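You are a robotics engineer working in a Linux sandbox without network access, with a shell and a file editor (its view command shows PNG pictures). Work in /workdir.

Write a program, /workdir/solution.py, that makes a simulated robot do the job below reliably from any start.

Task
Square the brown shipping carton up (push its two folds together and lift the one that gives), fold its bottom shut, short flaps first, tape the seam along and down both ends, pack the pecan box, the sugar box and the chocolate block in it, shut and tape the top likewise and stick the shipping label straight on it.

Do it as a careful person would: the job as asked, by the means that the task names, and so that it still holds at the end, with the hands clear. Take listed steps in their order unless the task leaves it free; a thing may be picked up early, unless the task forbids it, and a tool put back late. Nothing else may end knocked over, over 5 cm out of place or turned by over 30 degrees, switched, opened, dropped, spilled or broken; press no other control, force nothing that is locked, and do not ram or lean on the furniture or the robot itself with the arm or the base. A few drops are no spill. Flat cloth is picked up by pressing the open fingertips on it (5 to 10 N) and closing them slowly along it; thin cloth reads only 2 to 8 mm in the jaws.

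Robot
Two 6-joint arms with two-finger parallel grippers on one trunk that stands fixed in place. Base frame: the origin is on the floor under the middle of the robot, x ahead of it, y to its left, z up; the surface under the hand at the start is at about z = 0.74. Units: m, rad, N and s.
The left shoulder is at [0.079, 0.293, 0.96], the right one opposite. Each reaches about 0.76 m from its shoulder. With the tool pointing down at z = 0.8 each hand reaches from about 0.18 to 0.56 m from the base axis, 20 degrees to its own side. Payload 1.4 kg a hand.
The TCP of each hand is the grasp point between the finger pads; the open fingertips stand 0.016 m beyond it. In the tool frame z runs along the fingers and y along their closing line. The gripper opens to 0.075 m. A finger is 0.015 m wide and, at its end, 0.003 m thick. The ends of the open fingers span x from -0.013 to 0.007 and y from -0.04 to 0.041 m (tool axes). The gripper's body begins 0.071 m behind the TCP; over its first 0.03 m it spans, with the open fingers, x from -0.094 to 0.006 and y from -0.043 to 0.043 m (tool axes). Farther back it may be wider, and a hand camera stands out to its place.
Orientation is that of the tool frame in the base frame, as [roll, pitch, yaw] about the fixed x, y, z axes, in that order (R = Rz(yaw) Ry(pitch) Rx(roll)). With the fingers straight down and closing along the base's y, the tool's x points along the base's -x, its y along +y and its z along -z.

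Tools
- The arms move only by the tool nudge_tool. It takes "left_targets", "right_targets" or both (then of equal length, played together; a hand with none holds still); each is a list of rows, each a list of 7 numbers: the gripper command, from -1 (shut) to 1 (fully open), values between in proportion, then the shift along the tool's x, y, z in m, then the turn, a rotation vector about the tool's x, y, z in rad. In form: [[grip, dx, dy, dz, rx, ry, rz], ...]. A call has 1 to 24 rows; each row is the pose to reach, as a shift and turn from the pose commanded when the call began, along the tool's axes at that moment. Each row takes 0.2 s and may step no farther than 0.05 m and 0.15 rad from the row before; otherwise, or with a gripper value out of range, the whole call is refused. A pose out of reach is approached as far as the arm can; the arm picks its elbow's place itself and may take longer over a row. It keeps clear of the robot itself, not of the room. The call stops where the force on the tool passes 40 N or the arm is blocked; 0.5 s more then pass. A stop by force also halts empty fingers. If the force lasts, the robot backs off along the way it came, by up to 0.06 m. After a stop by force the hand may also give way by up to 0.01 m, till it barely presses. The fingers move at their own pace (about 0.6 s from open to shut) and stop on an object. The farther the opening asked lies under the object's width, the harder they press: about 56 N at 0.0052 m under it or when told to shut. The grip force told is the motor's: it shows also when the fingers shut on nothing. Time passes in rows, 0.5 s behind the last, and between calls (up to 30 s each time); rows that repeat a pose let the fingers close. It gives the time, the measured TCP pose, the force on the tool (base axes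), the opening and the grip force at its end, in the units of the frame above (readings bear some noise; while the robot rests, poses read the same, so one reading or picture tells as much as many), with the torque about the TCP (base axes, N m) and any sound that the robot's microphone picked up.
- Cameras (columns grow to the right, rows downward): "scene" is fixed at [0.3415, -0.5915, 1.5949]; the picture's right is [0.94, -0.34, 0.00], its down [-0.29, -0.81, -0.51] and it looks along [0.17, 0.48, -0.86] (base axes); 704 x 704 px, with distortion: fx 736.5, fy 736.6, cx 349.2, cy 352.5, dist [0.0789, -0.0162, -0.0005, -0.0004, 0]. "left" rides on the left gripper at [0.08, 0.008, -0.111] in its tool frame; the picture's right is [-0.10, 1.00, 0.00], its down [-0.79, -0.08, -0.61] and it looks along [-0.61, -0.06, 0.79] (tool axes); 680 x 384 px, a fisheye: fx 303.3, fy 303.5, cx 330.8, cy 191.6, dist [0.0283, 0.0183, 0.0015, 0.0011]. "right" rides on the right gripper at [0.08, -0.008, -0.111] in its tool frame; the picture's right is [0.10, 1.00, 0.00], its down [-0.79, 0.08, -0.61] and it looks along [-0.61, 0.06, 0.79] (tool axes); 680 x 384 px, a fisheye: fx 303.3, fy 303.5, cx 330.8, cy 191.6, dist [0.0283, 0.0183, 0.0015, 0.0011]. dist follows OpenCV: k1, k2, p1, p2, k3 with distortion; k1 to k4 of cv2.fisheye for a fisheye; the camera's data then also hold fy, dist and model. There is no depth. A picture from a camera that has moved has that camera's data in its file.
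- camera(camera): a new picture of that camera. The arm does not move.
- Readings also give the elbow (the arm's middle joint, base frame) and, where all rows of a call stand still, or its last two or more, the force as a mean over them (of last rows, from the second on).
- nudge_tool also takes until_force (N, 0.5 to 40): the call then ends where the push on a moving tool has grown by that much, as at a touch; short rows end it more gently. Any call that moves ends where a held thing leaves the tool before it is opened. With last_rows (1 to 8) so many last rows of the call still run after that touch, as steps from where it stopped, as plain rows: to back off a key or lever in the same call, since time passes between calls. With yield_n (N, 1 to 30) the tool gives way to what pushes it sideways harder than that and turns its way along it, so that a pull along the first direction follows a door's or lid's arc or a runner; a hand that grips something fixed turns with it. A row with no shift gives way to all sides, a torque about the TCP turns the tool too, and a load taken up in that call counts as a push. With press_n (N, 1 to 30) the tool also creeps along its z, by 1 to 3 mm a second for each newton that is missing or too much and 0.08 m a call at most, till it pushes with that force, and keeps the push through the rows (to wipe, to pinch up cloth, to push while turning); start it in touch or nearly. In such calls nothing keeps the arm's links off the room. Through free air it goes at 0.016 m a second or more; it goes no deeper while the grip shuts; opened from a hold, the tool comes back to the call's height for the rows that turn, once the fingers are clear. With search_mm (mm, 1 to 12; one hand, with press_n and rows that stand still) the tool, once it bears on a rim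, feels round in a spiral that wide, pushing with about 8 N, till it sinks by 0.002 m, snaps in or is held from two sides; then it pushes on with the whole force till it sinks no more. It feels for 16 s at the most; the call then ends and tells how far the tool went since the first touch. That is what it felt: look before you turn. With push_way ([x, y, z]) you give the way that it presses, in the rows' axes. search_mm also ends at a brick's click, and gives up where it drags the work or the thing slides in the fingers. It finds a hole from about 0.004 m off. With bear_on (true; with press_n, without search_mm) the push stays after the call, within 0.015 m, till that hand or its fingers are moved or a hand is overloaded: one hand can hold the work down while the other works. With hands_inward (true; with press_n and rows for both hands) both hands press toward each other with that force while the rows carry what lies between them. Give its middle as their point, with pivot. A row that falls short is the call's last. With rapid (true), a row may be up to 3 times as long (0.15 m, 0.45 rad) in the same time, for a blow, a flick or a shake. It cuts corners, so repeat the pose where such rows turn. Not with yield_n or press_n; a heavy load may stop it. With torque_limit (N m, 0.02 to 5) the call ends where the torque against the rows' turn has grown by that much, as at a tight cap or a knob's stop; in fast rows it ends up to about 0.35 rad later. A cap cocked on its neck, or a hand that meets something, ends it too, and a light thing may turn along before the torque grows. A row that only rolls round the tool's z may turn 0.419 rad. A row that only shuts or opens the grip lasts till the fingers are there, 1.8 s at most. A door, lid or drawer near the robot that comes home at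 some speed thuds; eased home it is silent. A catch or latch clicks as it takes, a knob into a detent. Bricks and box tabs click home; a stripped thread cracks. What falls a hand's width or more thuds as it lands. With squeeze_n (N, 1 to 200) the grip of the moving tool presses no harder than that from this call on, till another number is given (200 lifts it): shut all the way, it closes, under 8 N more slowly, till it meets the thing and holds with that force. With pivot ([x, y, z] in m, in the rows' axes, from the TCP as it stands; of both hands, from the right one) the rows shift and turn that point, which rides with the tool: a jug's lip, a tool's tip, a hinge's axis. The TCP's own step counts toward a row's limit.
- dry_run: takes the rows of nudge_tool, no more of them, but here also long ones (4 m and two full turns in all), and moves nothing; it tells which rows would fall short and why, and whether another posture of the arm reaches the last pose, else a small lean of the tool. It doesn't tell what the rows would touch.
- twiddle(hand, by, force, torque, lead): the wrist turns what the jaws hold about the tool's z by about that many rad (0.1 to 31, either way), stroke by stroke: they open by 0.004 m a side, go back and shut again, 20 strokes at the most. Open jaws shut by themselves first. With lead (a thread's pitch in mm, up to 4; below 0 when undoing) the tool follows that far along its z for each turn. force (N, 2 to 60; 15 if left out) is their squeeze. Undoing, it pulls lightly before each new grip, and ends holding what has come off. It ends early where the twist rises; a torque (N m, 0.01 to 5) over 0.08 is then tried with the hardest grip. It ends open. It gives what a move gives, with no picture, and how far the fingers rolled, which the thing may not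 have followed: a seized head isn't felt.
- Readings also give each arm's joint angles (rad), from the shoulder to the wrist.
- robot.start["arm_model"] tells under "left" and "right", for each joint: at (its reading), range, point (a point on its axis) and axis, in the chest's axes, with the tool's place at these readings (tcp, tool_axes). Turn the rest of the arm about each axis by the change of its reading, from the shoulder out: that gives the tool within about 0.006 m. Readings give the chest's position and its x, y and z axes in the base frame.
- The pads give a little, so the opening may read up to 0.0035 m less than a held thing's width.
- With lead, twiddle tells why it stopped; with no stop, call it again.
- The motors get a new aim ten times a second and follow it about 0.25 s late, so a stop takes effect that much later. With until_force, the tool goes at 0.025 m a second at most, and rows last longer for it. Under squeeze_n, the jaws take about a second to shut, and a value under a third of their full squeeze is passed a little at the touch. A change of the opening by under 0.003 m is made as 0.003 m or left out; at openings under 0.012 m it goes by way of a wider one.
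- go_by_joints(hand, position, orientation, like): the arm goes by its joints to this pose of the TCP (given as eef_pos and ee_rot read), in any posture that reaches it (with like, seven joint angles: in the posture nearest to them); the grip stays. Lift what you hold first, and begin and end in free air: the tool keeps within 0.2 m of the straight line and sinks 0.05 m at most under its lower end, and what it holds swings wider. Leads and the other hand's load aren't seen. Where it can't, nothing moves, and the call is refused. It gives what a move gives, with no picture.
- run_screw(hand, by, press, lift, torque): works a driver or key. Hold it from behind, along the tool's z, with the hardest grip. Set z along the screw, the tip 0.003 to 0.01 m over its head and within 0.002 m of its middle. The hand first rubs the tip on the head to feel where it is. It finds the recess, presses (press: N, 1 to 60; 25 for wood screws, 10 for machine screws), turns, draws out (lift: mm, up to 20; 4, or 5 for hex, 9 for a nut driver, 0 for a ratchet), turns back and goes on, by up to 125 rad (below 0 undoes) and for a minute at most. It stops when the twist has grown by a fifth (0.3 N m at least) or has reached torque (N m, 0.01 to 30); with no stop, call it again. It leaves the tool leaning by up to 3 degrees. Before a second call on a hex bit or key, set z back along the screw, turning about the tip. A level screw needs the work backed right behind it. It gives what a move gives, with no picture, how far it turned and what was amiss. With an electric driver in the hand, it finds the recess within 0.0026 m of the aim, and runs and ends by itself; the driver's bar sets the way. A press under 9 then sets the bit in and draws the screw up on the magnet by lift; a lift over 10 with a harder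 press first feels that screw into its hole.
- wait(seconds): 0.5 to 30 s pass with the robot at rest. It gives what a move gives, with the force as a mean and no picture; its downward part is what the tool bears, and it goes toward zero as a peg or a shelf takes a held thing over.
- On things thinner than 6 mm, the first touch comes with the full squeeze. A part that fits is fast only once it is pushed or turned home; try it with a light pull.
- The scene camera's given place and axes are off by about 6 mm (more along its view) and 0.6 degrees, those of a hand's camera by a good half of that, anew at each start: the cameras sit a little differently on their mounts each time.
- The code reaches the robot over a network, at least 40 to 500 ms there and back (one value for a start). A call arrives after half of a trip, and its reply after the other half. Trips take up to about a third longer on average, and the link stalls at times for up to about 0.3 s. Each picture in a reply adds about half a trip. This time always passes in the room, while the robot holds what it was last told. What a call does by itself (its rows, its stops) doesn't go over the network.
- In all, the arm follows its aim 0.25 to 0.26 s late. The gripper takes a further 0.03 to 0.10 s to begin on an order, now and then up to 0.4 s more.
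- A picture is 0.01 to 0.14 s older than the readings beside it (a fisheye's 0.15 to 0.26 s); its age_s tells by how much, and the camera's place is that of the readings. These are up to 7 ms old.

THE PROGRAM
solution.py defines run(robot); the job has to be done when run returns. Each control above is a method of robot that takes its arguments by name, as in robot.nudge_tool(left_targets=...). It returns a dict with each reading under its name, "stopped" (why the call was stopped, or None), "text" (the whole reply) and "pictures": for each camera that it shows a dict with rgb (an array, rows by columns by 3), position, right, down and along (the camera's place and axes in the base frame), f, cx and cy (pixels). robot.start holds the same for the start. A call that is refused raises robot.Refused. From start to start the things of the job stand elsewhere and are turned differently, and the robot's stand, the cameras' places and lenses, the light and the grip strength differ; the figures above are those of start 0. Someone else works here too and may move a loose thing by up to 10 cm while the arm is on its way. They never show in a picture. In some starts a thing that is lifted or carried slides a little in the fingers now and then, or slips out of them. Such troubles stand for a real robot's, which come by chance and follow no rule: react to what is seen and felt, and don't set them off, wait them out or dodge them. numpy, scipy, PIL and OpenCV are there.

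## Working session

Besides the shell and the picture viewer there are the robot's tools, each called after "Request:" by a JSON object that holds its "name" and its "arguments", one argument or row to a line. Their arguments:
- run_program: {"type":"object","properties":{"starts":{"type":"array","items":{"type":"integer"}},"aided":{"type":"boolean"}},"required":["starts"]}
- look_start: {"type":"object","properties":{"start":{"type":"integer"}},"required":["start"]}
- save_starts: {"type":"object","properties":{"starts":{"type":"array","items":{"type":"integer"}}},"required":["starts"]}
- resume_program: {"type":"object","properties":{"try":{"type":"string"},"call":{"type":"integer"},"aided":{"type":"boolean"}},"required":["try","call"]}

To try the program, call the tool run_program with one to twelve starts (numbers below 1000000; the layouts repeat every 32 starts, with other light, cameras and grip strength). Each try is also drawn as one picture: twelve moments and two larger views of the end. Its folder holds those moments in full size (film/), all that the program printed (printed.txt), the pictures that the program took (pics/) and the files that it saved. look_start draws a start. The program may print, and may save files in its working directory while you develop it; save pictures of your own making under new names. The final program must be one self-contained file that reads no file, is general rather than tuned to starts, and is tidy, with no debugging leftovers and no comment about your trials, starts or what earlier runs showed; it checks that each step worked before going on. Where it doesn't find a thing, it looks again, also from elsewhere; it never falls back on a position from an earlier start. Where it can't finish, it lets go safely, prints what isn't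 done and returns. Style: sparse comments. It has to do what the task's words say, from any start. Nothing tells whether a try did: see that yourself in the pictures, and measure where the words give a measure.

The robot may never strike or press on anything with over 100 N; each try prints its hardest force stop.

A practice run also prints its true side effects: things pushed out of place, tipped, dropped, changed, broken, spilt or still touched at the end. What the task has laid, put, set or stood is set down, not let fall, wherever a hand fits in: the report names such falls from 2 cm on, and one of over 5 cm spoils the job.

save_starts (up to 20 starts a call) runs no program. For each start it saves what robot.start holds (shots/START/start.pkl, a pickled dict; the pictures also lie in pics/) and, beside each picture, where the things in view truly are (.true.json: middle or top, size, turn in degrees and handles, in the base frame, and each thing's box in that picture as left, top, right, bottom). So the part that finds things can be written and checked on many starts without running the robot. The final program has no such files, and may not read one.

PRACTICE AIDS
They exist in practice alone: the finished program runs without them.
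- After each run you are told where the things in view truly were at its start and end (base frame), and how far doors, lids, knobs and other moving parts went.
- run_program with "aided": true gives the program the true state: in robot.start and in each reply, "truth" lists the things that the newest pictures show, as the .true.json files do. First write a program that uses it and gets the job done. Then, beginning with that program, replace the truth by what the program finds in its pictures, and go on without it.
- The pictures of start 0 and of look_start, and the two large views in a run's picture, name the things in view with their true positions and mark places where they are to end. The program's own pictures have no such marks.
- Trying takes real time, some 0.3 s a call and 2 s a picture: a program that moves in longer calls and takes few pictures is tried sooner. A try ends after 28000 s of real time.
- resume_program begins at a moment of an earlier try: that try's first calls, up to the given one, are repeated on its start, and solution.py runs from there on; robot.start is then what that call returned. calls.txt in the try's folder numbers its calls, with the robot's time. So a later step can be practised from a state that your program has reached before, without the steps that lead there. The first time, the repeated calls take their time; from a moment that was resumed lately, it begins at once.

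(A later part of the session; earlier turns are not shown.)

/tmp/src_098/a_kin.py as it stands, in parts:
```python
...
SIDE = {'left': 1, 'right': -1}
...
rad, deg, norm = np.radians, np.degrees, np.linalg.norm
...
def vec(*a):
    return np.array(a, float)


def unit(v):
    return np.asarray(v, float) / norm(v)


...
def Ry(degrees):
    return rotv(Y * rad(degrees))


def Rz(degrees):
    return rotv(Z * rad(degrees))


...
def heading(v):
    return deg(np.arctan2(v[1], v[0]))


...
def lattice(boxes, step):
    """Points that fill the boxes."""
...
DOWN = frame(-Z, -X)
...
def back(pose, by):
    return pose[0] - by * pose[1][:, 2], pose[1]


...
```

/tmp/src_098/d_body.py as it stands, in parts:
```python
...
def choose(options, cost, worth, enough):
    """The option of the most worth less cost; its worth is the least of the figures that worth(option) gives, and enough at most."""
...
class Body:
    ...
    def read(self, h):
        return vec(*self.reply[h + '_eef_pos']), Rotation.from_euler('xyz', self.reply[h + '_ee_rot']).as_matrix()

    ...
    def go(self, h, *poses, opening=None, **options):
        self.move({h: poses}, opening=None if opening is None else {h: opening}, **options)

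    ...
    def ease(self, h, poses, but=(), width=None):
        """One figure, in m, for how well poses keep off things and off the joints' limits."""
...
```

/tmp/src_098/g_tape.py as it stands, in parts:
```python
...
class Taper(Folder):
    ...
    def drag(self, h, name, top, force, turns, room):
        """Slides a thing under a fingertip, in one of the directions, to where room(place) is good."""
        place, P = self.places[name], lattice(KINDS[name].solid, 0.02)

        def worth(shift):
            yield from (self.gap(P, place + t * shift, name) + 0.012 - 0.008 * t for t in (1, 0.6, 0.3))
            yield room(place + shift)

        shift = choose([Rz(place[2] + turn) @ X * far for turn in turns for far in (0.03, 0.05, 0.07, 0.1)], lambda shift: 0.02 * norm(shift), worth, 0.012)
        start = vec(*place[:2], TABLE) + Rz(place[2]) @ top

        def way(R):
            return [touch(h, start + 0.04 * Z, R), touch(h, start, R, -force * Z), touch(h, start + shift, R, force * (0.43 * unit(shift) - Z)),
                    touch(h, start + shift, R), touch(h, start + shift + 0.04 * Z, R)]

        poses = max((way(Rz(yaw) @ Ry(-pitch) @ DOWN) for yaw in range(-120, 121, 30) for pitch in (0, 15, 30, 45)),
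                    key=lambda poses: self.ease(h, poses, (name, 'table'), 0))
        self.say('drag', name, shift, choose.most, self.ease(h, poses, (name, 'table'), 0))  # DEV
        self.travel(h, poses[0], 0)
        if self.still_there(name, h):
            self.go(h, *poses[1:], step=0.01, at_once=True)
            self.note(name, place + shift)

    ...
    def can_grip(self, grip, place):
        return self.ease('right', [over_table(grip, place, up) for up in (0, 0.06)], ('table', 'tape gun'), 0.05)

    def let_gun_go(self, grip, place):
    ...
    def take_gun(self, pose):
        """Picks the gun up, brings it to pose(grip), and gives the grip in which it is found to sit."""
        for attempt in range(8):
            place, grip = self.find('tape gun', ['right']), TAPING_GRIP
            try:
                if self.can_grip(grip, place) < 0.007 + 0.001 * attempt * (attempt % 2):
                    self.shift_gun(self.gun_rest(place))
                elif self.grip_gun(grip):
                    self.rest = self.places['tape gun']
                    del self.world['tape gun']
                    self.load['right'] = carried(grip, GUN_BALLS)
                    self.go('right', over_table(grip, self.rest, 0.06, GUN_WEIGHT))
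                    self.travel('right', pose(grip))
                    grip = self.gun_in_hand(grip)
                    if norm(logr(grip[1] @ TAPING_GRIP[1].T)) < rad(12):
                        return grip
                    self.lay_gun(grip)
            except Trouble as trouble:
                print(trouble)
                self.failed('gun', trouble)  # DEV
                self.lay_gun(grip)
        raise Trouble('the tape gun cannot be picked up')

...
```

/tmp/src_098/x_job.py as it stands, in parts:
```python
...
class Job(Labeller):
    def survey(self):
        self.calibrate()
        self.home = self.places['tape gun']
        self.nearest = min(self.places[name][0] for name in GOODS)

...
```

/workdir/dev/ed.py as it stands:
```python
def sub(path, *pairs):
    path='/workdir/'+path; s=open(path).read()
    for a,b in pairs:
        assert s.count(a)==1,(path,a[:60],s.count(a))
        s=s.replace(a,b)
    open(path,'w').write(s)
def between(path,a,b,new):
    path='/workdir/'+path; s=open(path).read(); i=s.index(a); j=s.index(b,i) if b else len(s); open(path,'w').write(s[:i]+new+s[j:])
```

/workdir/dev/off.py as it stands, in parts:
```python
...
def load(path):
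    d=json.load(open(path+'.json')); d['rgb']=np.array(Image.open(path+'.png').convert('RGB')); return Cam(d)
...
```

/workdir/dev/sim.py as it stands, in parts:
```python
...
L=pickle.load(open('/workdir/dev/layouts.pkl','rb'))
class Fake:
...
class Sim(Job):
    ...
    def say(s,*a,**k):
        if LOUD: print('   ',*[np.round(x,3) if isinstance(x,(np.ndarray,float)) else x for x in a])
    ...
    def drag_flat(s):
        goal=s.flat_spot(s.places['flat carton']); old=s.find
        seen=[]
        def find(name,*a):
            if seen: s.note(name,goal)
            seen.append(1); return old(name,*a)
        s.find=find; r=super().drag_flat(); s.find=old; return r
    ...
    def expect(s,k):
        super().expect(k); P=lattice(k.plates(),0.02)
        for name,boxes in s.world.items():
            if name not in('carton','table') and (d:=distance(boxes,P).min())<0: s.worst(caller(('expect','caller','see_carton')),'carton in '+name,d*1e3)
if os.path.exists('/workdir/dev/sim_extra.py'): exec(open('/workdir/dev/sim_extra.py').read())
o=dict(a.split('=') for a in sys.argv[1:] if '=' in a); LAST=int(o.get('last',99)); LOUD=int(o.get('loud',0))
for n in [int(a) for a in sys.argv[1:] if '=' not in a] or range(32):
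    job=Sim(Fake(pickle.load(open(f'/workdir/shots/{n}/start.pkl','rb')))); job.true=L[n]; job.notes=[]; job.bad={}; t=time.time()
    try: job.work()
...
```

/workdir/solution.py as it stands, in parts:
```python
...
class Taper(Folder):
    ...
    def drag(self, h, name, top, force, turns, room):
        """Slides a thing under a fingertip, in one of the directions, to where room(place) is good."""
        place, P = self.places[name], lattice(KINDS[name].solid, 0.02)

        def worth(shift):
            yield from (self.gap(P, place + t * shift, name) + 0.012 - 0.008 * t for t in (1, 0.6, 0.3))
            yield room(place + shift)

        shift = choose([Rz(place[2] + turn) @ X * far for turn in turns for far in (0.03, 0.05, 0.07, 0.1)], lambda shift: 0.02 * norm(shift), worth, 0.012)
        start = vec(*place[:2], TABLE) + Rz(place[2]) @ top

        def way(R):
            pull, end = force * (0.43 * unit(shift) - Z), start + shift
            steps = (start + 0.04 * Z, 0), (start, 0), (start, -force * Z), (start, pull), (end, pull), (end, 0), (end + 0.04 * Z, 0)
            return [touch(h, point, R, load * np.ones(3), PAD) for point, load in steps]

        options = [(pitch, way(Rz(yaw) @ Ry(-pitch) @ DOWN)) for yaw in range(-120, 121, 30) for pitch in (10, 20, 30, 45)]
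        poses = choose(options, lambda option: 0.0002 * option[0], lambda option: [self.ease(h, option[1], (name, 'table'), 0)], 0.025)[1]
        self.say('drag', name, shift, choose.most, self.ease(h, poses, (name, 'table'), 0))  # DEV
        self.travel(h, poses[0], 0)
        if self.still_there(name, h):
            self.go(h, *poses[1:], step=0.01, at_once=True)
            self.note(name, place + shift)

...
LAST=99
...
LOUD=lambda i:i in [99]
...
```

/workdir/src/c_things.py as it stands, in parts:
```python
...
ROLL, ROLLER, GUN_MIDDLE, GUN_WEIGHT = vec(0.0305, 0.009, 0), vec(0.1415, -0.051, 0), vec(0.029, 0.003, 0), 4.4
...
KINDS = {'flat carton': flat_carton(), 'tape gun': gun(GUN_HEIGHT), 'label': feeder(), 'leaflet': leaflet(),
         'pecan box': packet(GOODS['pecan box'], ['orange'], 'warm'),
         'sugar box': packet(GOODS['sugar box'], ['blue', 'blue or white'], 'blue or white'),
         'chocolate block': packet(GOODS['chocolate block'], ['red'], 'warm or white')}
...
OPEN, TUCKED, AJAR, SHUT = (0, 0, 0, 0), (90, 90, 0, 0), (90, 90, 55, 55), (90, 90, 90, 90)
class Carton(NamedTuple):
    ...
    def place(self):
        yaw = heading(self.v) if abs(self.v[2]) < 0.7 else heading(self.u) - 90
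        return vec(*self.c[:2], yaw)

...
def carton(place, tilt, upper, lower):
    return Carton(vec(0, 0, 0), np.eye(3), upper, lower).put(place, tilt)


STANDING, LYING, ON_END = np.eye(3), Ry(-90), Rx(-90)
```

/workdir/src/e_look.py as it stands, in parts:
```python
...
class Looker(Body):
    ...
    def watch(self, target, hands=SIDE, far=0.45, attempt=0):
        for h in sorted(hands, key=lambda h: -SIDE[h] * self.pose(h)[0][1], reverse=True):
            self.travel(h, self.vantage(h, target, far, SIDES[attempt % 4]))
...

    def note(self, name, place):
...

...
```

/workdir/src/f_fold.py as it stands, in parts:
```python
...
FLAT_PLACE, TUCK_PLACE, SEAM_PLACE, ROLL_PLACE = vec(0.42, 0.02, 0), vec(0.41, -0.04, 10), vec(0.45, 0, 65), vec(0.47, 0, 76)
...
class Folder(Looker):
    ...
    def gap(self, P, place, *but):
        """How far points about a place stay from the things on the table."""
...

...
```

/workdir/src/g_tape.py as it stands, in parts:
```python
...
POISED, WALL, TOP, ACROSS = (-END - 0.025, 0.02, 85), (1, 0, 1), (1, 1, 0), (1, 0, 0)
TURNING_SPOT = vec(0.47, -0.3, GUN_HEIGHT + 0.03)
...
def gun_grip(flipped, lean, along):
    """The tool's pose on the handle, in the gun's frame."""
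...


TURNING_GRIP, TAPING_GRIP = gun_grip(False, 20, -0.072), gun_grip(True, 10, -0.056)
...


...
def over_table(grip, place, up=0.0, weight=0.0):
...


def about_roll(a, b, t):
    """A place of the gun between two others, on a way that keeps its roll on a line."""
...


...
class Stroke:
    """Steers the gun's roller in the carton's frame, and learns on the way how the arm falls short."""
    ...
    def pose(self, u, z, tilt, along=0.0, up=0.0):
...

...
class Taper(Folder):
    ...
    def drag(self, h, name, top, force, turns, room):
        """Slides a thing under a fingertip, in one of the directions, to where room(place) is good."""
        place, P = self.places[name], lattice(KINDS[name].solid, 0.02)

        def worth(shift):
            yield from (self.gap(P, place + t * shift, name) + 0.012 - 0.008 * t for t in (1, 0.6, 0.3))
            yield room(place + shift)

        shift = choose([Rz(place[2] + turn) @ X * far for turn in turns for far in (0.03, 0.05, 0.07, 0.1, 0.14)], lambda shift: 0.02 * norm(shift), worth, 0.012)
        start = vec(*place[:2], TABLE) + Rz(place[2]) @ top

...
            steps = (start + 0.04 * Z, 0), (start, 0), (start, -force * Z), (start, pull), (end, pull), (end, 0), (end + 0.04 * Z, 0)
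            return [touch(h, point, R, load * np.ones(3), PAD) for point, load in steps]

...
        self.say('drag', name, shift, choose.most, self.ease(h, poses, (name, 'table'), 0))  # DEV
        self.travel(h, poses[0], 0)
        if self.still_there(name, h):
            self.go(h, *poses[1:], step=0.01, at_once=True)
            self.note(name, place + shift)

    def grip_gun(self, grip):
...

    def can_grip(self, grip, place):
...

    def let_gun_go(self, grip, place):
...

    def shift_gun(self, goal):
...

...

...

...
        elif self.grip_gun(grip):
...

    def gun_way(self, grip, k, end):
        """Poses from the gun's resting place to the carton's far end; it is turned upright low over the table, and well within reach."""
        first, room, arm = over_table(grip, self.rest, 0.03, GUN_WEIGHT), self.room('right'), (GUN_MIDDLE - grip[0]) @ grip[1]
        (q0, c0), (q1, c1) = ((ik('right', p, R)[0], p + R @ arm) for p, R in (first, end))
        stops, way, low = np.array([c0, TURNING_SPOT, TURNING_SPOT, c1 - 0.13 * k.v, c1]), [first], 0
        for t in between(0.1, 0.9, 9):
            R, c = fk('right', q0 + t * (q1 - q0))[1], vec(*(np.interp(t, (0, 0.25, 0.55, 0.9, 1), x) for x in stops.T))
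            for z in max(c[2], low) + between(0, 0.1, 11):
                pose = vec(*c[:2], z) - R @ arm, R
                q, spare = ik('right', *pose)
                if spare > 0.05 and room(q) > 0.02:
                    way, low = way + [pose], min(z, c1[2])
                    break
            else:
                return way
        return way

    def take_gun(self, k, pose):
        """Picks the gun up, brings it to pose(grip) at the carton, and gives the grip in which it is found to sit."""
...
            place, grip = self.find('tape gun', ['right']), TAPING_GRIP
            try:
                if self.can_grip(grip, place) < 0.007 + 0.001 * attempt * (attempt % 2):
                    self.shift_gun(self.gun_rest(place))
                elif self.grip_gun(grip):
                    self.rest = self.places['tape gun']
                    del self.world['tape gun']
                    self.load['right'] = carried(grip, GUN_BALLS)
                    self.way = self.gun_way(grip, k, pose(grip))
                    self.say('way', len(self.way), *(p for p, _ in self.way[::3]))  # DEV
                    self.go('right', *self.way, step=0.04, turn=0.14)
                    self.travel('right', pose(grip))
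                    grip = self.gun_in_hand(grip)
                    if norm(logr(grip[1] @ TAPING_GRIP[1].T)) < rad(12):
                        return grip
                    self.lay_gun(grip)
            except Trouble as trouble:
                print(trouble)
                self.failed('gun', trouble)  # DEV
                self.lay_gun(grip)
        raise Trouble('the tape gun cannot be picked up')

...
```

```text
truly, at the start (base frame, m): brown shipping carton middle [0.482, 0.103, 0.742], turned -66.0 degrees; pecan box middle [0.505, 0.355, 0.762], turned -88.0 degrees; brown shipping carton inside top [0.437, 0.083, 0.823], turned -66.0 degrees; sugar box middle [0.373, -0.268, 0.762], turned -101.0 degrees; chocolate block middle [0.41, 0.292, 0.753], turned -95.0 degrees; shipping label middle [0.617, 0.354, 0.815], turned -61.0 degrees; brown shipping carton front bottom flap middle [0.395, 0.063, 0.742], turned to 0.0 degrees (shut 90.0, open 0.0); brown shipping carton left bottom flap middle [0.386, 0.092, 0.748], turned to 0.0 degrees (shut 90.0, open 0.0); brown shipping carton back bottom flap middle [0.461, -0.082, 0.751], turned to 0.0 degrees (shut 90.0, open 0.0); brown shipping carton right bottom flap middle [0.477, -0.108, 0.745], turned to -0.0 degrees (shut 90.0, open 0.0); brown shipping carton left wall middle [0.47, 0.13, 0.748], turned to 2.0 degrees (shut 90.0, open 0.0); brown shipping carton back wall middle [0.548, -0.042, 0.751], turned to 178.0 degrees (shut 90.0, open 0.0); brown shipping carton right wall middle [0.561, -0.07, 0.745], turned to 2.0 degrees (shut 90.0, open 0.0); brown shipping carton left top flap middle [0.554, 0.169, 0.748], turned to 0.0 degrees (shut 90.0, open 0.0); brown shipping carton front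 top flap middle [0.57, 0.143, 0.742], turned to 0.0 degrees (shut 90.0, open 0.0); brown shipping carton back top flap middle [0.636, -0.003, 0.751], turned to 0.0 degrees (shut 90.0, open 0.0)
truly, at the end (base frame, m): brown shipping carton middle [0.506, 0.142, 0.742], turned -85.0 degrees; pecan box middle [0.505, 0.355, 0.762], turned -88.0 degrees; brown shipping carton inside top [0.457, 0.138, 0.824], turned -85.0 degrees; sugar box middle [0.348, -0.261, 0.762], turned -96.0 degrees; chocolate block middle [0.41, 0.292, 0.753], turned -95.0 degrees; shipping label middle [0.617, 0.354, 0.815], turned -61.0 degrees; brown shipping carton left bottom flap middle [0.411, 0.164, 0.748], turned to 0.0 degrees (shut 90.0, open 0.0); red tape gun middle [0.786, -0.242, 0.769], turned 149.0 degrees; brown shipping carton front bottom flap middle [0.41, 0.134, 0.742], turned to 0.1 degrees (shut 90.0, open 0.0); brown shipping carton left wall middle [0.503, 0.172, 0.748], turned to 2.0 degrees (shut 90.0, open 0.0); brown shipping carton left top flap middle [0.595, 0.181, 0.748], turned to 0.0 degrees (shut 90.0, open 0.0); brown shipping carton front top flap middle [0.602, 0.151, 0.742], turned to 0.0 degrees (shut 90.0, open 0.0); label feeder middle [0.64, 0.367, 0.777], turned -61.0 degrees; brown shipping carton back bottom flap middle [0.425, -0.026, 0.751], turned to 0.5 degrees (shut 90.0, open 0.0); brown shipping carton right top flap middle [0.615, -0.038, 0.745], turned to 0.1 degrees (shut 90.0, open 0.0); brown shipping carton right wall middle [0.523, -0.047, 0.745], turned to 2.0 degrees (shut 90.0, open 0.0)
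truly, parts that move: brown shipping carton front bottom flap turns from 90 (shut) to 0 (open) degrees: 0 at the start, 0 to 0.1 on the way, 0.1 at the end; brown shipping carton left bottom flap turns from 90 (shut) to 0 (open) degrees: 0 at the start, 0 to 0 on the way, 0 at the end; brown shipping carton back bottom flap turns from 90 (shut) to 0 (open) degrees: 0 at the start, 0 to 0.6 on the way, 0.5 at the end; brown shipping carton right bottom flap turns from 90 (shut) to 0 (open) degrees: -0 at the start, -0.3 to -0 on the way, -0.2 at the end; brown shipping carton left wall turns from 90 (shut) to 0 (open) degrees: 2 at the start, 2 to 2 on the way, 2 at the end; brown shipping carton back wall turns from 90 (shut) to 0 (open) degrees: 178 at the start, 178 to 178 on the way, 178 at the end; brown shipping carton right wall turns from 90 (shut) to 0 (open) degrees: 2 at the start, 2 to 2 on the way, 2 at the end; brown shipping carton left top flap turns from 90 (shut) to 0 (open) degrees: 0 at the start, 0 to 0 on the way, 0 at the end
.7
#200 drag tape gun [0.026 0.015 0.   ] -0.056 -0.054
the right hand has no free way to [ 0.58 -0.23  0.82]
#207 saw tape gu (774 -220 149) e(-12 22 0) 0.77 1.7
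#207 drag tape gun [0.026 0.015 0.   ] -0.056 -0.054
the right hand has no free way to [ 0.58 -0.23  0.82]
                                                                                                                                                                                                                                                                                                                                                                                                                                                                                                                                                                                                                                                                                                                                                                                                                                                                                                                                                                                                                                                                                                                                                                                                                                                                                                                                                                                                                                                                                                                                                                                                                                                                
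) y131 t0
no drop: rows 26
SLIP #149 5.8s r(573 -185 1116)
row 19 -> (786 -242 769) y149 t0
FAIL the right hand has no free way to [ 0.58 -0.23  0.82]
FAIL the right hand has no free way to [ 0.58 -0.23  0.82]
FAIL the right hand has no free way to [ 0.58 -0.23  0.82]
FAIL the right hand has no free way to [ 0.58 -0.23  0.82]
FAIL the right hand has no free way to [ 0.58 -0.23  0.82]
FAIL the right hand has no free way to [ 0.58 -0.23  0.82]
FAIL the right hand has no free way to [ 0.58 -0.23  0.82]
FAIL the right hand has no free way to [ 0.58 -0.23  0.82]
END the tape gun cannot be picked up
calls 211 time 298 real 540

start 12: the program ran to its end; ended at 108 s after 72 calls; force stops 0; side effects: none; picture: runs/100_start12/film.png
truly, at the start (base frame, m): brown shipping carton middle [0.485, 0.027, 0.742], turned -103.0 degrees; pecan box middle [0.489, 0.34, 0.762], turned -67.0 degrees; brown shipping carton inside top [0.437, 0.039, 0.823], turned -103.0 degrees; sugar box middle [0.389, -0.291, 0.762], turned -112.0 degrees; chocolate block middle [0.384, 0.326, 0.753], turned 99.0 degrees; shipping label middle [0.629, 0.371, 0.815], turned -121.0 degrees; brown shipping carton right bottom flap middle [0.352, -0.137, 0.745], turned to -0.0 degrees (shut 90.0, open 0.0); brown shipping carton back bottom flap middle [0.355, -0.107, 0.751], turned to 0.0 degrees (shut 90.0, open 0.0); brown shipping carton back wall middle [0.449, -0.128, 0.751], turned to 178.0 degrees (shut 90.0, open 0.0); red tape gun middle [0.615, -0.309, 0.769], turned 7.0 degrees; brown shipping carton back top flap middle [0.543, -0.15, 0.751], turned to 0.0 degrees (shut 90.0, open 0.0)
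truly, at the end (base frame, m): brown shipping carton middle [0.485, 0.027, 0.746], turned -103.0 degrees; pecan box middle [0.489, 0.34, 0.762], turned -67.0 degrees; brown shipping carton inside top [0.436, 0.036, 0.827], turned -103.0 degrees; sugar box middle [0.381, -0.289, 0.762], turned -103.0 degrees; chocolate block middle [0.384, 0.326, 0.753], turned 99.0 degrees; shipping label middle [0.629, 0.371, 0.815], turned -121.0 degrees; red tape gun middle [0.579, -0.272, 0.775], turned 176.0 degrees; brown shipping carton left bottom flap middle [0.402, 0.077, 0.753], turned to 0.0 degrees (shut 90.0, open 0.0); brown shipping carton front bottom flap middle [0.391, 0.049, 0.746], turned to -0.0 degrees (shut 90.0, open 0.0); brown shipping carton right wall middle [0.443, -0.158, 0.742], turned to 2.0 degrees (shut 90.0, open 0.0); brown shipping carton left wall middle [0.492, 0.056, 0.753], turned to 2.0 degrees (shut 90.0, open 0.0); brown shipping carton back top flap middle [0.543, -0.15, 0.749], turned to 0.4 degrees (shut 90.0, open 0.0); brown shipping carton back wall middle [0.449, -0.129, 0.749], turned to 178.0 degrees (shut 90.0, open 0.0); brown shipping carton right bottom flap middle [0.353, -0.137, 0.742], turned to 0.0 degrees (shut 90.0, open 0.0); label feeder middle [0.652, 0.358, 0.777], turned -121.0 degrees; brown shipping carton back bottom flap middle [0.355, -0.107, 0.749], turned to 0.0 degrees (shut 90.0, open 0.0)
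truly, parts that move: brown shipping carton right bottom flap turns from 90 (shut) to 0 (open) degrees: -0 at the start, -0 to -0 on the way, 0 at the end; brown shipping carton back bottom flap turns from 90 (shut) to 0 (open) degrees: 0 at the start, 0 to 0 on the way, 0 at the end; brown shipping carton back wall turns from 90 (shut) to 0 (open) degrees: 178 at the start, 178 to 178 on the way, 178 at the end; brown shipping carton back top flap turns from 90 (shut) to 0 (open) degrees: 0 at the start, 0 to 0.4 on the way, 0.4 at the end; brown shipping carton left bottom flap turns from 90 (shut) to 0 (open) degrees: 0 at the start, 0 to 0 on the way, 0 at the end; brown shipping carton front bottom flap turns from 90 (shut) to 0 (open) degrees: 0 at the start, 0 to 0 on the way, -0 at the end; brown shipping carton left wall turns from 90 (shut) to 0 (open) degrees: 2 at the start, 2 to 2 on the way, 2 at the end; brown shipping carton left top flap turns from 90 (shut) to 0 (open) degrees: 0 at the start, 0 to 0 on the way, 0 at the end
rot: [-3.136, 0.51, 1.924]
left_contact_force: [-0.4, -0.1, -0.1]
left_torque: [-0.01, 0.0, -0.01]
left_width: 0.075
left_gripper_force: 0.2
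left_joint angles: [-0.031, -0.063, 0.0, 1.857, 1.178, 1.087, -1.208]
left_elbow: [0.0632, 0.3, 1.22
the held thing left the tool
                                                                                                                                                                                                                                                                                                                                                                                                                                                                                                                                                                                                                                                                                                                                                                                                                                                                                                                                                                                                                                                                                                                                                                                                                                                                                                                                                                                                                                                                                                                                                                                                                                                                                                                                           
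SLIP #66 6.3s r(543 -300 945)
row 18 -> (579 -272 775) y176 t12
Traceback (most recent call last):
  File "solution.py", line 2309, in develop
    BODY(job) if BODY else job.work()
    ~~~~^^^^^
  File "solution.py", line 2362, in BODY
    job.checkpoint('down')
    ~~~~~~~~~~~~~~^^^^^^^^
  File "solution.py", line 2286, in checkpoint
    pickle.dump(d, open('ck_%s%s.pkl' % (s.stage, tag), 'wb'))
    ~~~~~~~~~~~^^^^^^^^^^^^^^^^^^^^^^^^^^^^^^^^^^^^^^^^^^^^^^^
AttributeError: Can't get local object 'BODY.<locals>.failed'

calls 72 time 107 real 230

start 31: the program ran to its end; ended at 135 s after 73 calls; force stops 0; side effects: none; picture: runs/100_start31/film.png
truly, at the start (base frame, m): pecan box middle [0.424, 0.278, 0.762], turned -86.0 degrees; brown shipping carton inside top [0.408, 0.028, 0.823], turned -95.0 degrees; sugar box middle [0.324, -0.312, 0.762], turned -98.0 degrees; chocolate block middle [0.318, 0.23, 0.753], turned 58.0 degrees; shipping label middle [0.562, 0.289, 0.815], turned -88.0 degrees; brown shipping carton back bottom flap middle [0.348, -0.127, 0.751], turned to 0.0 degrees (shut 90.0, open 0.0); brown shipping carton right bottom flap middle [0.349, -0.158, 0.745], turned to -0.0 degrees (shut 90.0, open 0.0); brown shipping carton left bottom flap middle [0.367, 0.062, 0.748], turned to 0.0 degrees (shut 90.0, open 0.0); brown shipping carton front bottom flap middle [0.361, 0.032, 0.742], turned to 0.0 degrees (shut 90.0, open 0.0); brown shipping carton back wall middle [0.444, -0.135, 0.751], turned to 178.0 degrees (shut 90.0, open 0.0); brown shipping carton right wall middle [0.441, -0.165, 0.745], turned to 2.0 degrees (shut 90.0, open 0.0); brown shipping carton left wall middle [0.459, 0.054, 0.748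], turned to 2.0 degrees (shut 90.0, open 0.0); brown shipping carton back top flap middle [0.54, -0.143, 0.751], turned to 0.0 degrees (shut 90.0, open 0.0); brown shipping carton right top flap middle [0.533, -0.173, 0.745], turned to -0.0 degrees (shut 90.0, open 0.0); brown shipping carton left top flap middle [0.552, 0.047, 0.748], turned to 0.0 degrees (shut 90.0, open 0.0); brown shipping carton front top flap middle [0.553, 0.016, 0.742], turned to 0.0 degrees (shut 90.0, open 0.0)
truly, at the end (base frame, m): brown shipping carton middle [0.455, 0.024, 0.742], turned -95.0 degrees; pecan box middle [0.424, 0.278, 0.762], turned -86.0 degrees; brown shipping carton inside top [0.406, 0.028, 0.824], turned -95.0 degrees; sugar box middle [0.324, -0.312, 0.762], turned -98.0 degrees; chocolate block middle [0.318, 0.23, 0.753], turned 58.0 degrees; shipping label middle [0.562, 0.289, 0.815], turned -88.0 degrees; red tape gun middle [0.697, -0.236, 0.789], turned 173.0 degrees; brown shipping carton left bottom flap middle [0.365, 0.062, 0.748], turned to 0.3 degrees (shut 90.0, open 0.0); brown shipping carton right top flap middle [0.532, -0.173, 0.744], turned to -0.1 degrees (shut 90.0, open 0.0); label feeder middle [0.588, 0.29, 0.777], turned -88.0 degrees; brown shipping carton right wall middle [0.439, -0.166, 0.745], turned to 2.0 degrees (shut 90.0, open 0.0); brown shipping carton left wall middle [0.457, 0.054, 0.748], turned to 2.0 degrees (shut 90.0, open 0.0); brown shipping carton front bottom flap middle [0.359, 0.032, 0.742], turned to -0.0 degrees (shut 90.0, open 0.0); brown shipping carton back top flap middle [0.538, -0.143, 0.751], turned to 0.5 degrees (shut 90.0, open 0.0); brown shipping carton back wall middle [0.442, -0.135, 0.751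], turned to 178.0 degrees (shut 90.0, open 0.0); brown shipping carton right bottom flap middle [0.347, -0.158, 0.745], turned to 0.1 degrees (shut 90.0, open 0.0)
truly, parts that move: brown shipping carton back bottom flap turns from 90 (shut) to 0 (open) degrees: 0 at the start, 0 to 0 on the way, 0 at the end; brown shipping carton right bottom flap turns from 90 (shut) to 0 (open) degrees: -0 at the start, -0 to 0.1 on the way, 0.1 at the end; brown shipping carton left bottom flap turns from 90 (shut) to 0 (open) degrees: 0 at the start, 0 to 0.3 on the way, 0.3 at the end; brown shipping carton front bottom flap turns from 90 (shut) to 0 (open) degrees: 0 at the start, 0 to 0 on the way, -0 at the end; brown shipping carton back wall turns from 90 (shut) to 0 (open) degrees: 178 at the start, 178 to 178 on the way, 178 at the end; brown shipping carton right wall turns from 90 (shut) to 0 (open) degrees: 2 at the start, 2 to 2 on the way, 2 at the end; brown shipping carton left wall turns from 90 (shut) to 0 (open) degrees: 2 at the start, 2 to 2 on the way, 2 at the end; brown shipping carton back top flap turns from 90 (shut) to 0 (open) degrees: 0 at the start, 0 to 0.5 on the way, 0.5 at the end
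rot: [-3.138, 0.508, 1.922]
left_contact_force: [-0.2, -0.8, -0.3]
left_torque: [0.0, 0.03, 0.04]
left_width: 0.0749
left_gripper_force: 0.0
left_joint angles: [-0.031, -0.056, 0.0, 1.852, 1.178, 1.089, -1.213]
left_elbow: [0.065, 0.3, 1.223
the held thing left the tool
                                                                                                                                                                                                                                                                                                                                                                                                                                                                                                                                                                                                                                                                                                                                                                                                                                                                                                                                                                                                                                                                                                                                                                                                                                                                                                                                                                                                                                                                                                                                                                                                                                                                                                                                          
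SLIP #67 8.6s r(570 -205 1172)
row 25 -> (697 -236 789) y173 t90
Traceback (most recent call last):
  File "solution.py", line 2309, in develop
    BODY(job) if BODY else job.work()
    ~~~~^^^^^
  File "solution.py", line 2362, in BODY
    job.checkpoint('down')
    ~~~~~~~~~~~~~~^^^^^^^^
  File "solution.py", line 2286, in checkpoint
    pickle.dump(d, open('ck_%s%s.pkl' % (s.stage, tag), 'wb'))
    ~~~~~~~~~~~^^^^^^^^^^^^^^^^^^^^^^^^^^^^^^^^^^^^^^^^^^^^^^^
AttributeError: Can't get local object 'BODY.<locals>.failed'

calls 73 time 134 real 245
```

```bash
cd /workdir; cat > /tmp/e.py <<'E'
exec(open('/workdir/dev/ed.py').read())
sub('src/g_tape.py',
("TURNING_GRIP, TAPING_GRIP = gun_grip(False, 20, -0.072), gun_grip(True, 10, -0.056)\n",
 "TURNING_GRIP, TAPING_GRIP = gun_grip(False, 20, -0.072), gun_grip(True, 10, -0.056)\nGRIPS = TURNING_GRIP, TAPING_GRIP, gun_grip(True, -10, -0.06), gun_grip(True, -26, -0.068)\n"),
('''        return self.ease('right', [over_table(grip, place, up) for up in (0, 0.06)], ('table', 'tape gun'), 0.05)
''','''        pose = over_table(grip, place)
        return self.ease('right', [pose, back(pose, 0.06), over_table(grip, place, 0.06)], ('table', 'tape gun'), 0.05)
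'''),
("for far in (0.03, 0.05, 0.07, 0.1)]","for far in (0.03, 0.05, 0.07, 0.1, 0.14)]"),
('''        options = [(pitch, way(Rz(yaw) @ Ry(-pitch) @ DOWN)) for yaw in range(-120, 121, 30) for pitch in (10, 20, 30, 45)]
        poses = choose(options, lambda option: 0.0002 * option[0], lambda option: [self.ease(h, option[1], (name, 'table'), 0)], 0.025)[1]
''','''        turned = [(yaw, pitch, 0) for yaw in range(-120, 121, 30) for pitch in (10, 20, 30, 45)]
        stretched = [(heading(start - 0.3 * SIDE[h] * Y), pitch, roll) for pitch in (55, 65, 75) for roll in (-60, 60)]
        poses = way(*choose(turned + stretched, lambda o: 0.0002 * o[1], lambda o: [self.ease(h, way(*o), (name, 'table'), 0)], 0.025))
'''),
('''        def way(R):
            pull, end = force * (0.43 * unit(shift) - Z), start + shift
''','''        def way(yaw, pitch, roll):
            R, pull, end = Rz(yaw) @ Ry(-pitch) @ DOWN @ Rz(roll), force * (0.43 * unit(shift) - Z), start + shift
'''))
between('src/g_tape.py','    def shift_gun(self, goal):','    def gun_way(self','''    def shift_gun(self, goal):
        """Takes the gun toward another place, just clear of the table, or else draws it to where it can be gripped."""
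        now, P = self.places['tape gun'], lattice(KINDS['tape gun'].solid, 0.02)

        def way(grip):
            places = [about_roll(self.places['tape gun'], goal, t) for t in between(0, 1, 9)]
            return places[:1] + list(itertools.takewhile(lambda p: self.can_grip(grip, p) > -0.003, places[1:]))

        def handy(place):
            return max(-0.1 * norm((place + Rz(place[2]) @ ROLL - TURNING_SPOT)[:2]), *(self.can_grip(grip, place) for grip in GRIPS))

        grip = max(GRIPS, key=lambda grip: min(self.can_grip(grip, now), 0.01) + 0.001 * len(way(grip)))
        self.say('shift', now, goal, GRIPS.index(grip) if 0 else [g is grip for g in GRIPS], self.can_grip(grip, now), len(way(grip)))  # DEV
        if self.can_grip(grip, now) < -0.003 or len(way(grip)) < 2:
            self.drag('right', 'tape gun', ROLL + 0.055 * Z, 13, range(0, 360, 30), handy)
        elif self.grip_gun(grip):
            places = way(grip)
            up = 0.008 if min(self.gap(P, p, 'tape gun') for p in places) > -0.003 else 0.055
            self.go('right', *(over_table(grip, p, up, GUN_WEIGHT) for p in places))
            self.let_gun_go(grip, places[-1])

''')
sub('src/g_tape.py',("        for attempt in range(8):\n            place, grip = self.find('tape gun'","        for attempt in range(10):\n            place, grip = self.find('tape gun'"))
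E
python3 /tmp/e.py; cat > /tmp/t.py <<'E'
import sys
sys.argv=['x','99999=1']
src=open('/workdir/dev/sim.py').read().split("o=dict(a.split")[0]
exec(src); o={}; LAST=99; LOUD=0
rng=np.random.default_rng(1)
cases=[(2,0.665,-0.118,130),(7,0.554,-0.277,152),(11,0.786,-0.242,149),(6,0.826,-0.275,129),(12,0.579,-0.272,176),(10,0.622,-0.367,152),(5,0.66,-0.314,-145),(1,0.593,-0.163,-164),(31,0.697,-0.236,173),(22,0.734,-0.314,119),(0,0.5,-0.3,-100),(0,0.6,-0.45,-60),(0,0.7,-0.4,0),(4,0.45,-0.42,120)]
for n,*p in cases:
    job=Sim(Fake(pickle.load(open(f'/workdir/shots/{n}/start.pkl','rb')))); job.true=L[n]; job.notes=[]; job.bad={}; job.stage=4; t=time.time()
    job.survey(); del job.world['flat carton']; k=carton(SEAM_PLACE,STANDING,AJAR,OPEN); job.expect(k); job.note('tape gun',vec(*p))
    job.watch(k.c); log=[]
    job.say=lambda *a,**kw: log.append('%s%s'%(a[0][0],np.round(job.places['tape gun']*(100,100,1)).astype(int))) if a[0] in('drag','shift') else None
    try: job.take_gun(k,lambda grip: Stroke(job,k,grip).pose(*POISED)); r='ok'
    except (StopIteration,Trouble) as e: r='FAIL %s'%e
    print(n,p,r,' '.join(log).replace('  ',' '),'%.0fs'%(time.time()-t),'; '.join('%s %d'%x for x in job.bad.items() if x[1]<=-1),*job.notes)
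E
python3 /tmp/t.py 2>&1 | cut -c1-330
```

```text
2 [0.665, -0.118, 130] ok s[ 66 -12 130] d[ 66 -12 130] s[ 56 -21 130] d[ 56 -21 130] s[ 51 -34 130] 3s [4]drag r tape gun -35
7 [0.554, -0.277, 152] ok s[ 55 -28 152] 1s 
11 [0.786, -0.242, 149] ok s[ 79 -24 149] d[ 79 -24 149] s[ 65 -24 149] d[ 65 -24 149] s[ 56 -29 149] 4s [4]drag r sugar box -3; [4]drag r tape gun -35
6 [0.826, -0.275, 129] ok s[ 83 -28 129] d[ 83 -28 129] s[ 69 -30 129] d[ 69 -30 129] s[ 55 -32 129] s[ 56 -28 88] 4s [4]drag r sugar box -2; [4]drag r tape gun -33
12 [0.579, -0.272, 176] ok s[ 58 -27 176] d[ 58 -27 176] s[ 56 -23 176] s[ 57 -24 162] 2s [4]drag r tape gun -35
10 [0.622, -0.367, 152] ok s[ 62 -37 152] d[ 62 -37 152] s[ 55 -25 152] 3s [4]drag r tape gun -34
5 [0.66, -0.314, -145] ok s[ 66 -31 -145] d[ 66 -31 -145] s[ 55 -39 -145] 2s [4]drag r tape gun -35
1 [0.593, -0.163, -164] ok s[ 59 -16 -164] d[ 59 -16 -164] s[ 54 -21 -164] 1s [4]drag r tape gun -35
31 [0.697, -0.236, 173] ok s[ 70 -24 173] d[ 70 -24 173] s[ 56 -22 173] 2s [4]drag r tape gun -33
22 [0.734, -0.314, 119] ok s[ 73 -31 119] d[ 73 -31 119] s[ 59 -31 119] d[ 59 -31 119] s[ 54 -31 119] 3s [4]drag r tape gun -35
0 [0.5, -0.3, -100] ok s[ 50 -30 -100] 1s 
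0 [0.6, -0.45, -60] ok s[ 60 -45 -60] 1s 
0 [0.7, -0.4, 0] ok s[ 70 -40  0] d[ 70 -40  0] s[ 66 -38  0] 2s [4]drag r tape gun -33
4 [0.45, -0.42, 120] ok s[ 45 -42 120] 1s 
```

```bash
cd /workdir; ls; wc -l src/*.py; cp -r src /tmp/src_100; cat dev/build.py; cat dev/all.sh
```

```text
dev
pics
runs
shots
solution.py
src
start0
   217 src/a_kin.py
   278 src/b_see.py
   136 src/c_things.py
   242 src/d_body.py
   176 src/e_look.py
   437 src/f_fold.py
   392 src/g_tape.py
   142 src/h_pack.py
   124 src/i_label.py
    44 src/x_job.py
  2188 total
"""build.py final | [last=N] [peek=1,2] [loud=1,2] [strict=0] [from=RUN:ck] [body=file] [tail=N]"""
import sys,glob,base64
src=''.join(open(f).read() for f in sorted(glob.glob('/workdir/src/[a-x]_*.py')))
if sys.argv[1:]==['final']:
    src=''.join(l for l in src.splitlines(True) if not l.rstrip().endswith('# DEV'))
else:
    o=dict(a.split('=') for a in sys.argv[1:]); st=''
    if 'from' in o:
        run,ck=o['from'].split(':'); st=base64.b64encode(open(sorted(glob.glob(f'/workdir/runs/{run}*'))[0]+f'/ck_{ck}.pkl','rb').read()).decode()
        import pickle; print('resume',sorted(glob.glob(f'/workdir/runs/{run}*'))[0],'call',pickle.loads(base64.b64decode(st))['calls'])
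    src+=open('/workdir/dev/hooks.py').read()
    src+=f"\nSTATE={st!r}\nLAST={o.get('last',99)}\nSTRICT={o.get('strict',1)}\nTAIL={o.get('tail',1500)}\nPEEK=lambda i:i in [{o.get('peek','')}]\nLOUD=lambda i:i in [{o.get('loud',o.get('peek',''))}]\nBODY=None\n"
    if 'body' in o: src+=open(f"/workdir/dev/{o['body']}.py").read()
compile(src,'s','exec'); open('/workdir/solution.py','w').write(src)
export OMP_NUM_THREADS=1 OPENBLAS_NUM_THREADS=1; (python3 dev/sim.py $(seq 0 15) "$@" > /tmp/s1.txt &  python3 dev/sim.py $(seq 16 31) "$@" > /tmp/s2.txt; wait); cat /tmp/s1.txt /tmp/s2.txt | grep '^[0-9]' | sed 's/calls.*s  *\[/[/; /calls.*s *$/d' | cut -c1-420
```

```bash
cd /workdir; cat src/x_job.py
```

```text
# ---------------------------------------------------------------- the job

class Job(Labeller):

    def survey(self):
        self.calibrate()
        self.home = self.places['tape gun']
        self.nearest = min(self.places[name][0] for name in GOODS)

    def steps(self):
        return [('find the things', self.survey),
                ('square the carton up', self.square),
                ('stand it bottom up', self.stand_up),
                ("fold the bottom's short flaps", self.fold_short),
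                ('shut and tape the bottom', self.seal),
                ('turn the carton over', self.turn_over),
                *((f'pack the {name}', partial(self.pack, name)) for name in GOODS),
                ("fold the top's short flaps", self.fold_short),
                ('shut and tape the top', self.seal),
                ('stick the label on', self.label),
                ('put the tape gun back', lambda: self.bring_gun(self.home))]

    def work(self):
        steps = self.steps()
        for i, (name, step) in enumerate(steps):
            if self.skip(i): continue  # DEV
            for self.attempt in range(8):
                try:
                    if self.look_again:
                        self.look_again()
                    step()
                    break
                except Trouble as trouble:
                    print(f'{name}: {trouble}')
                    self.failed(name, trouble)  # DEV
                    self.let_go()
            else:
                print('Not done:', '; '.join(name for name, _ in steps[i:]))
                return


def run(robot):
    return develop(robot)  # DEV
    Job(robot).work()
```

```bash
cd /workdir; bash dev/all.sh; python3 dev/build.py peek=4,10 loud=99 strict=7 tail=500
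```

```text
4 [1]square carton in sugar box -3; [1]part_walls r tape gun -2; [1]handling carton in sugar box -1
6 [1]square carton in sugar box -2; [1]part_walls r tape gun -8
15 [1]square carton in sugar box -3
19 [1]part_walls r tape gun -3
20 [8]drag l chocolate block -5
22 [1]part_walls r sugar box -3
23 [1]square carton in chocolate block -1; [1]part_walls r sugar box -7
25 [1]square carton in sugar box -3
26 [1]part_walls r tape gun -4; [10]run_strip r trunk -1; [10]cut_strip r trunk -5
27 [1]part_walls r tape gun -3
28 [1]part_walls r tape gun -2
29 [1]part_walls r tape gun -1
30 [1]part_walls r tape gun -3
```

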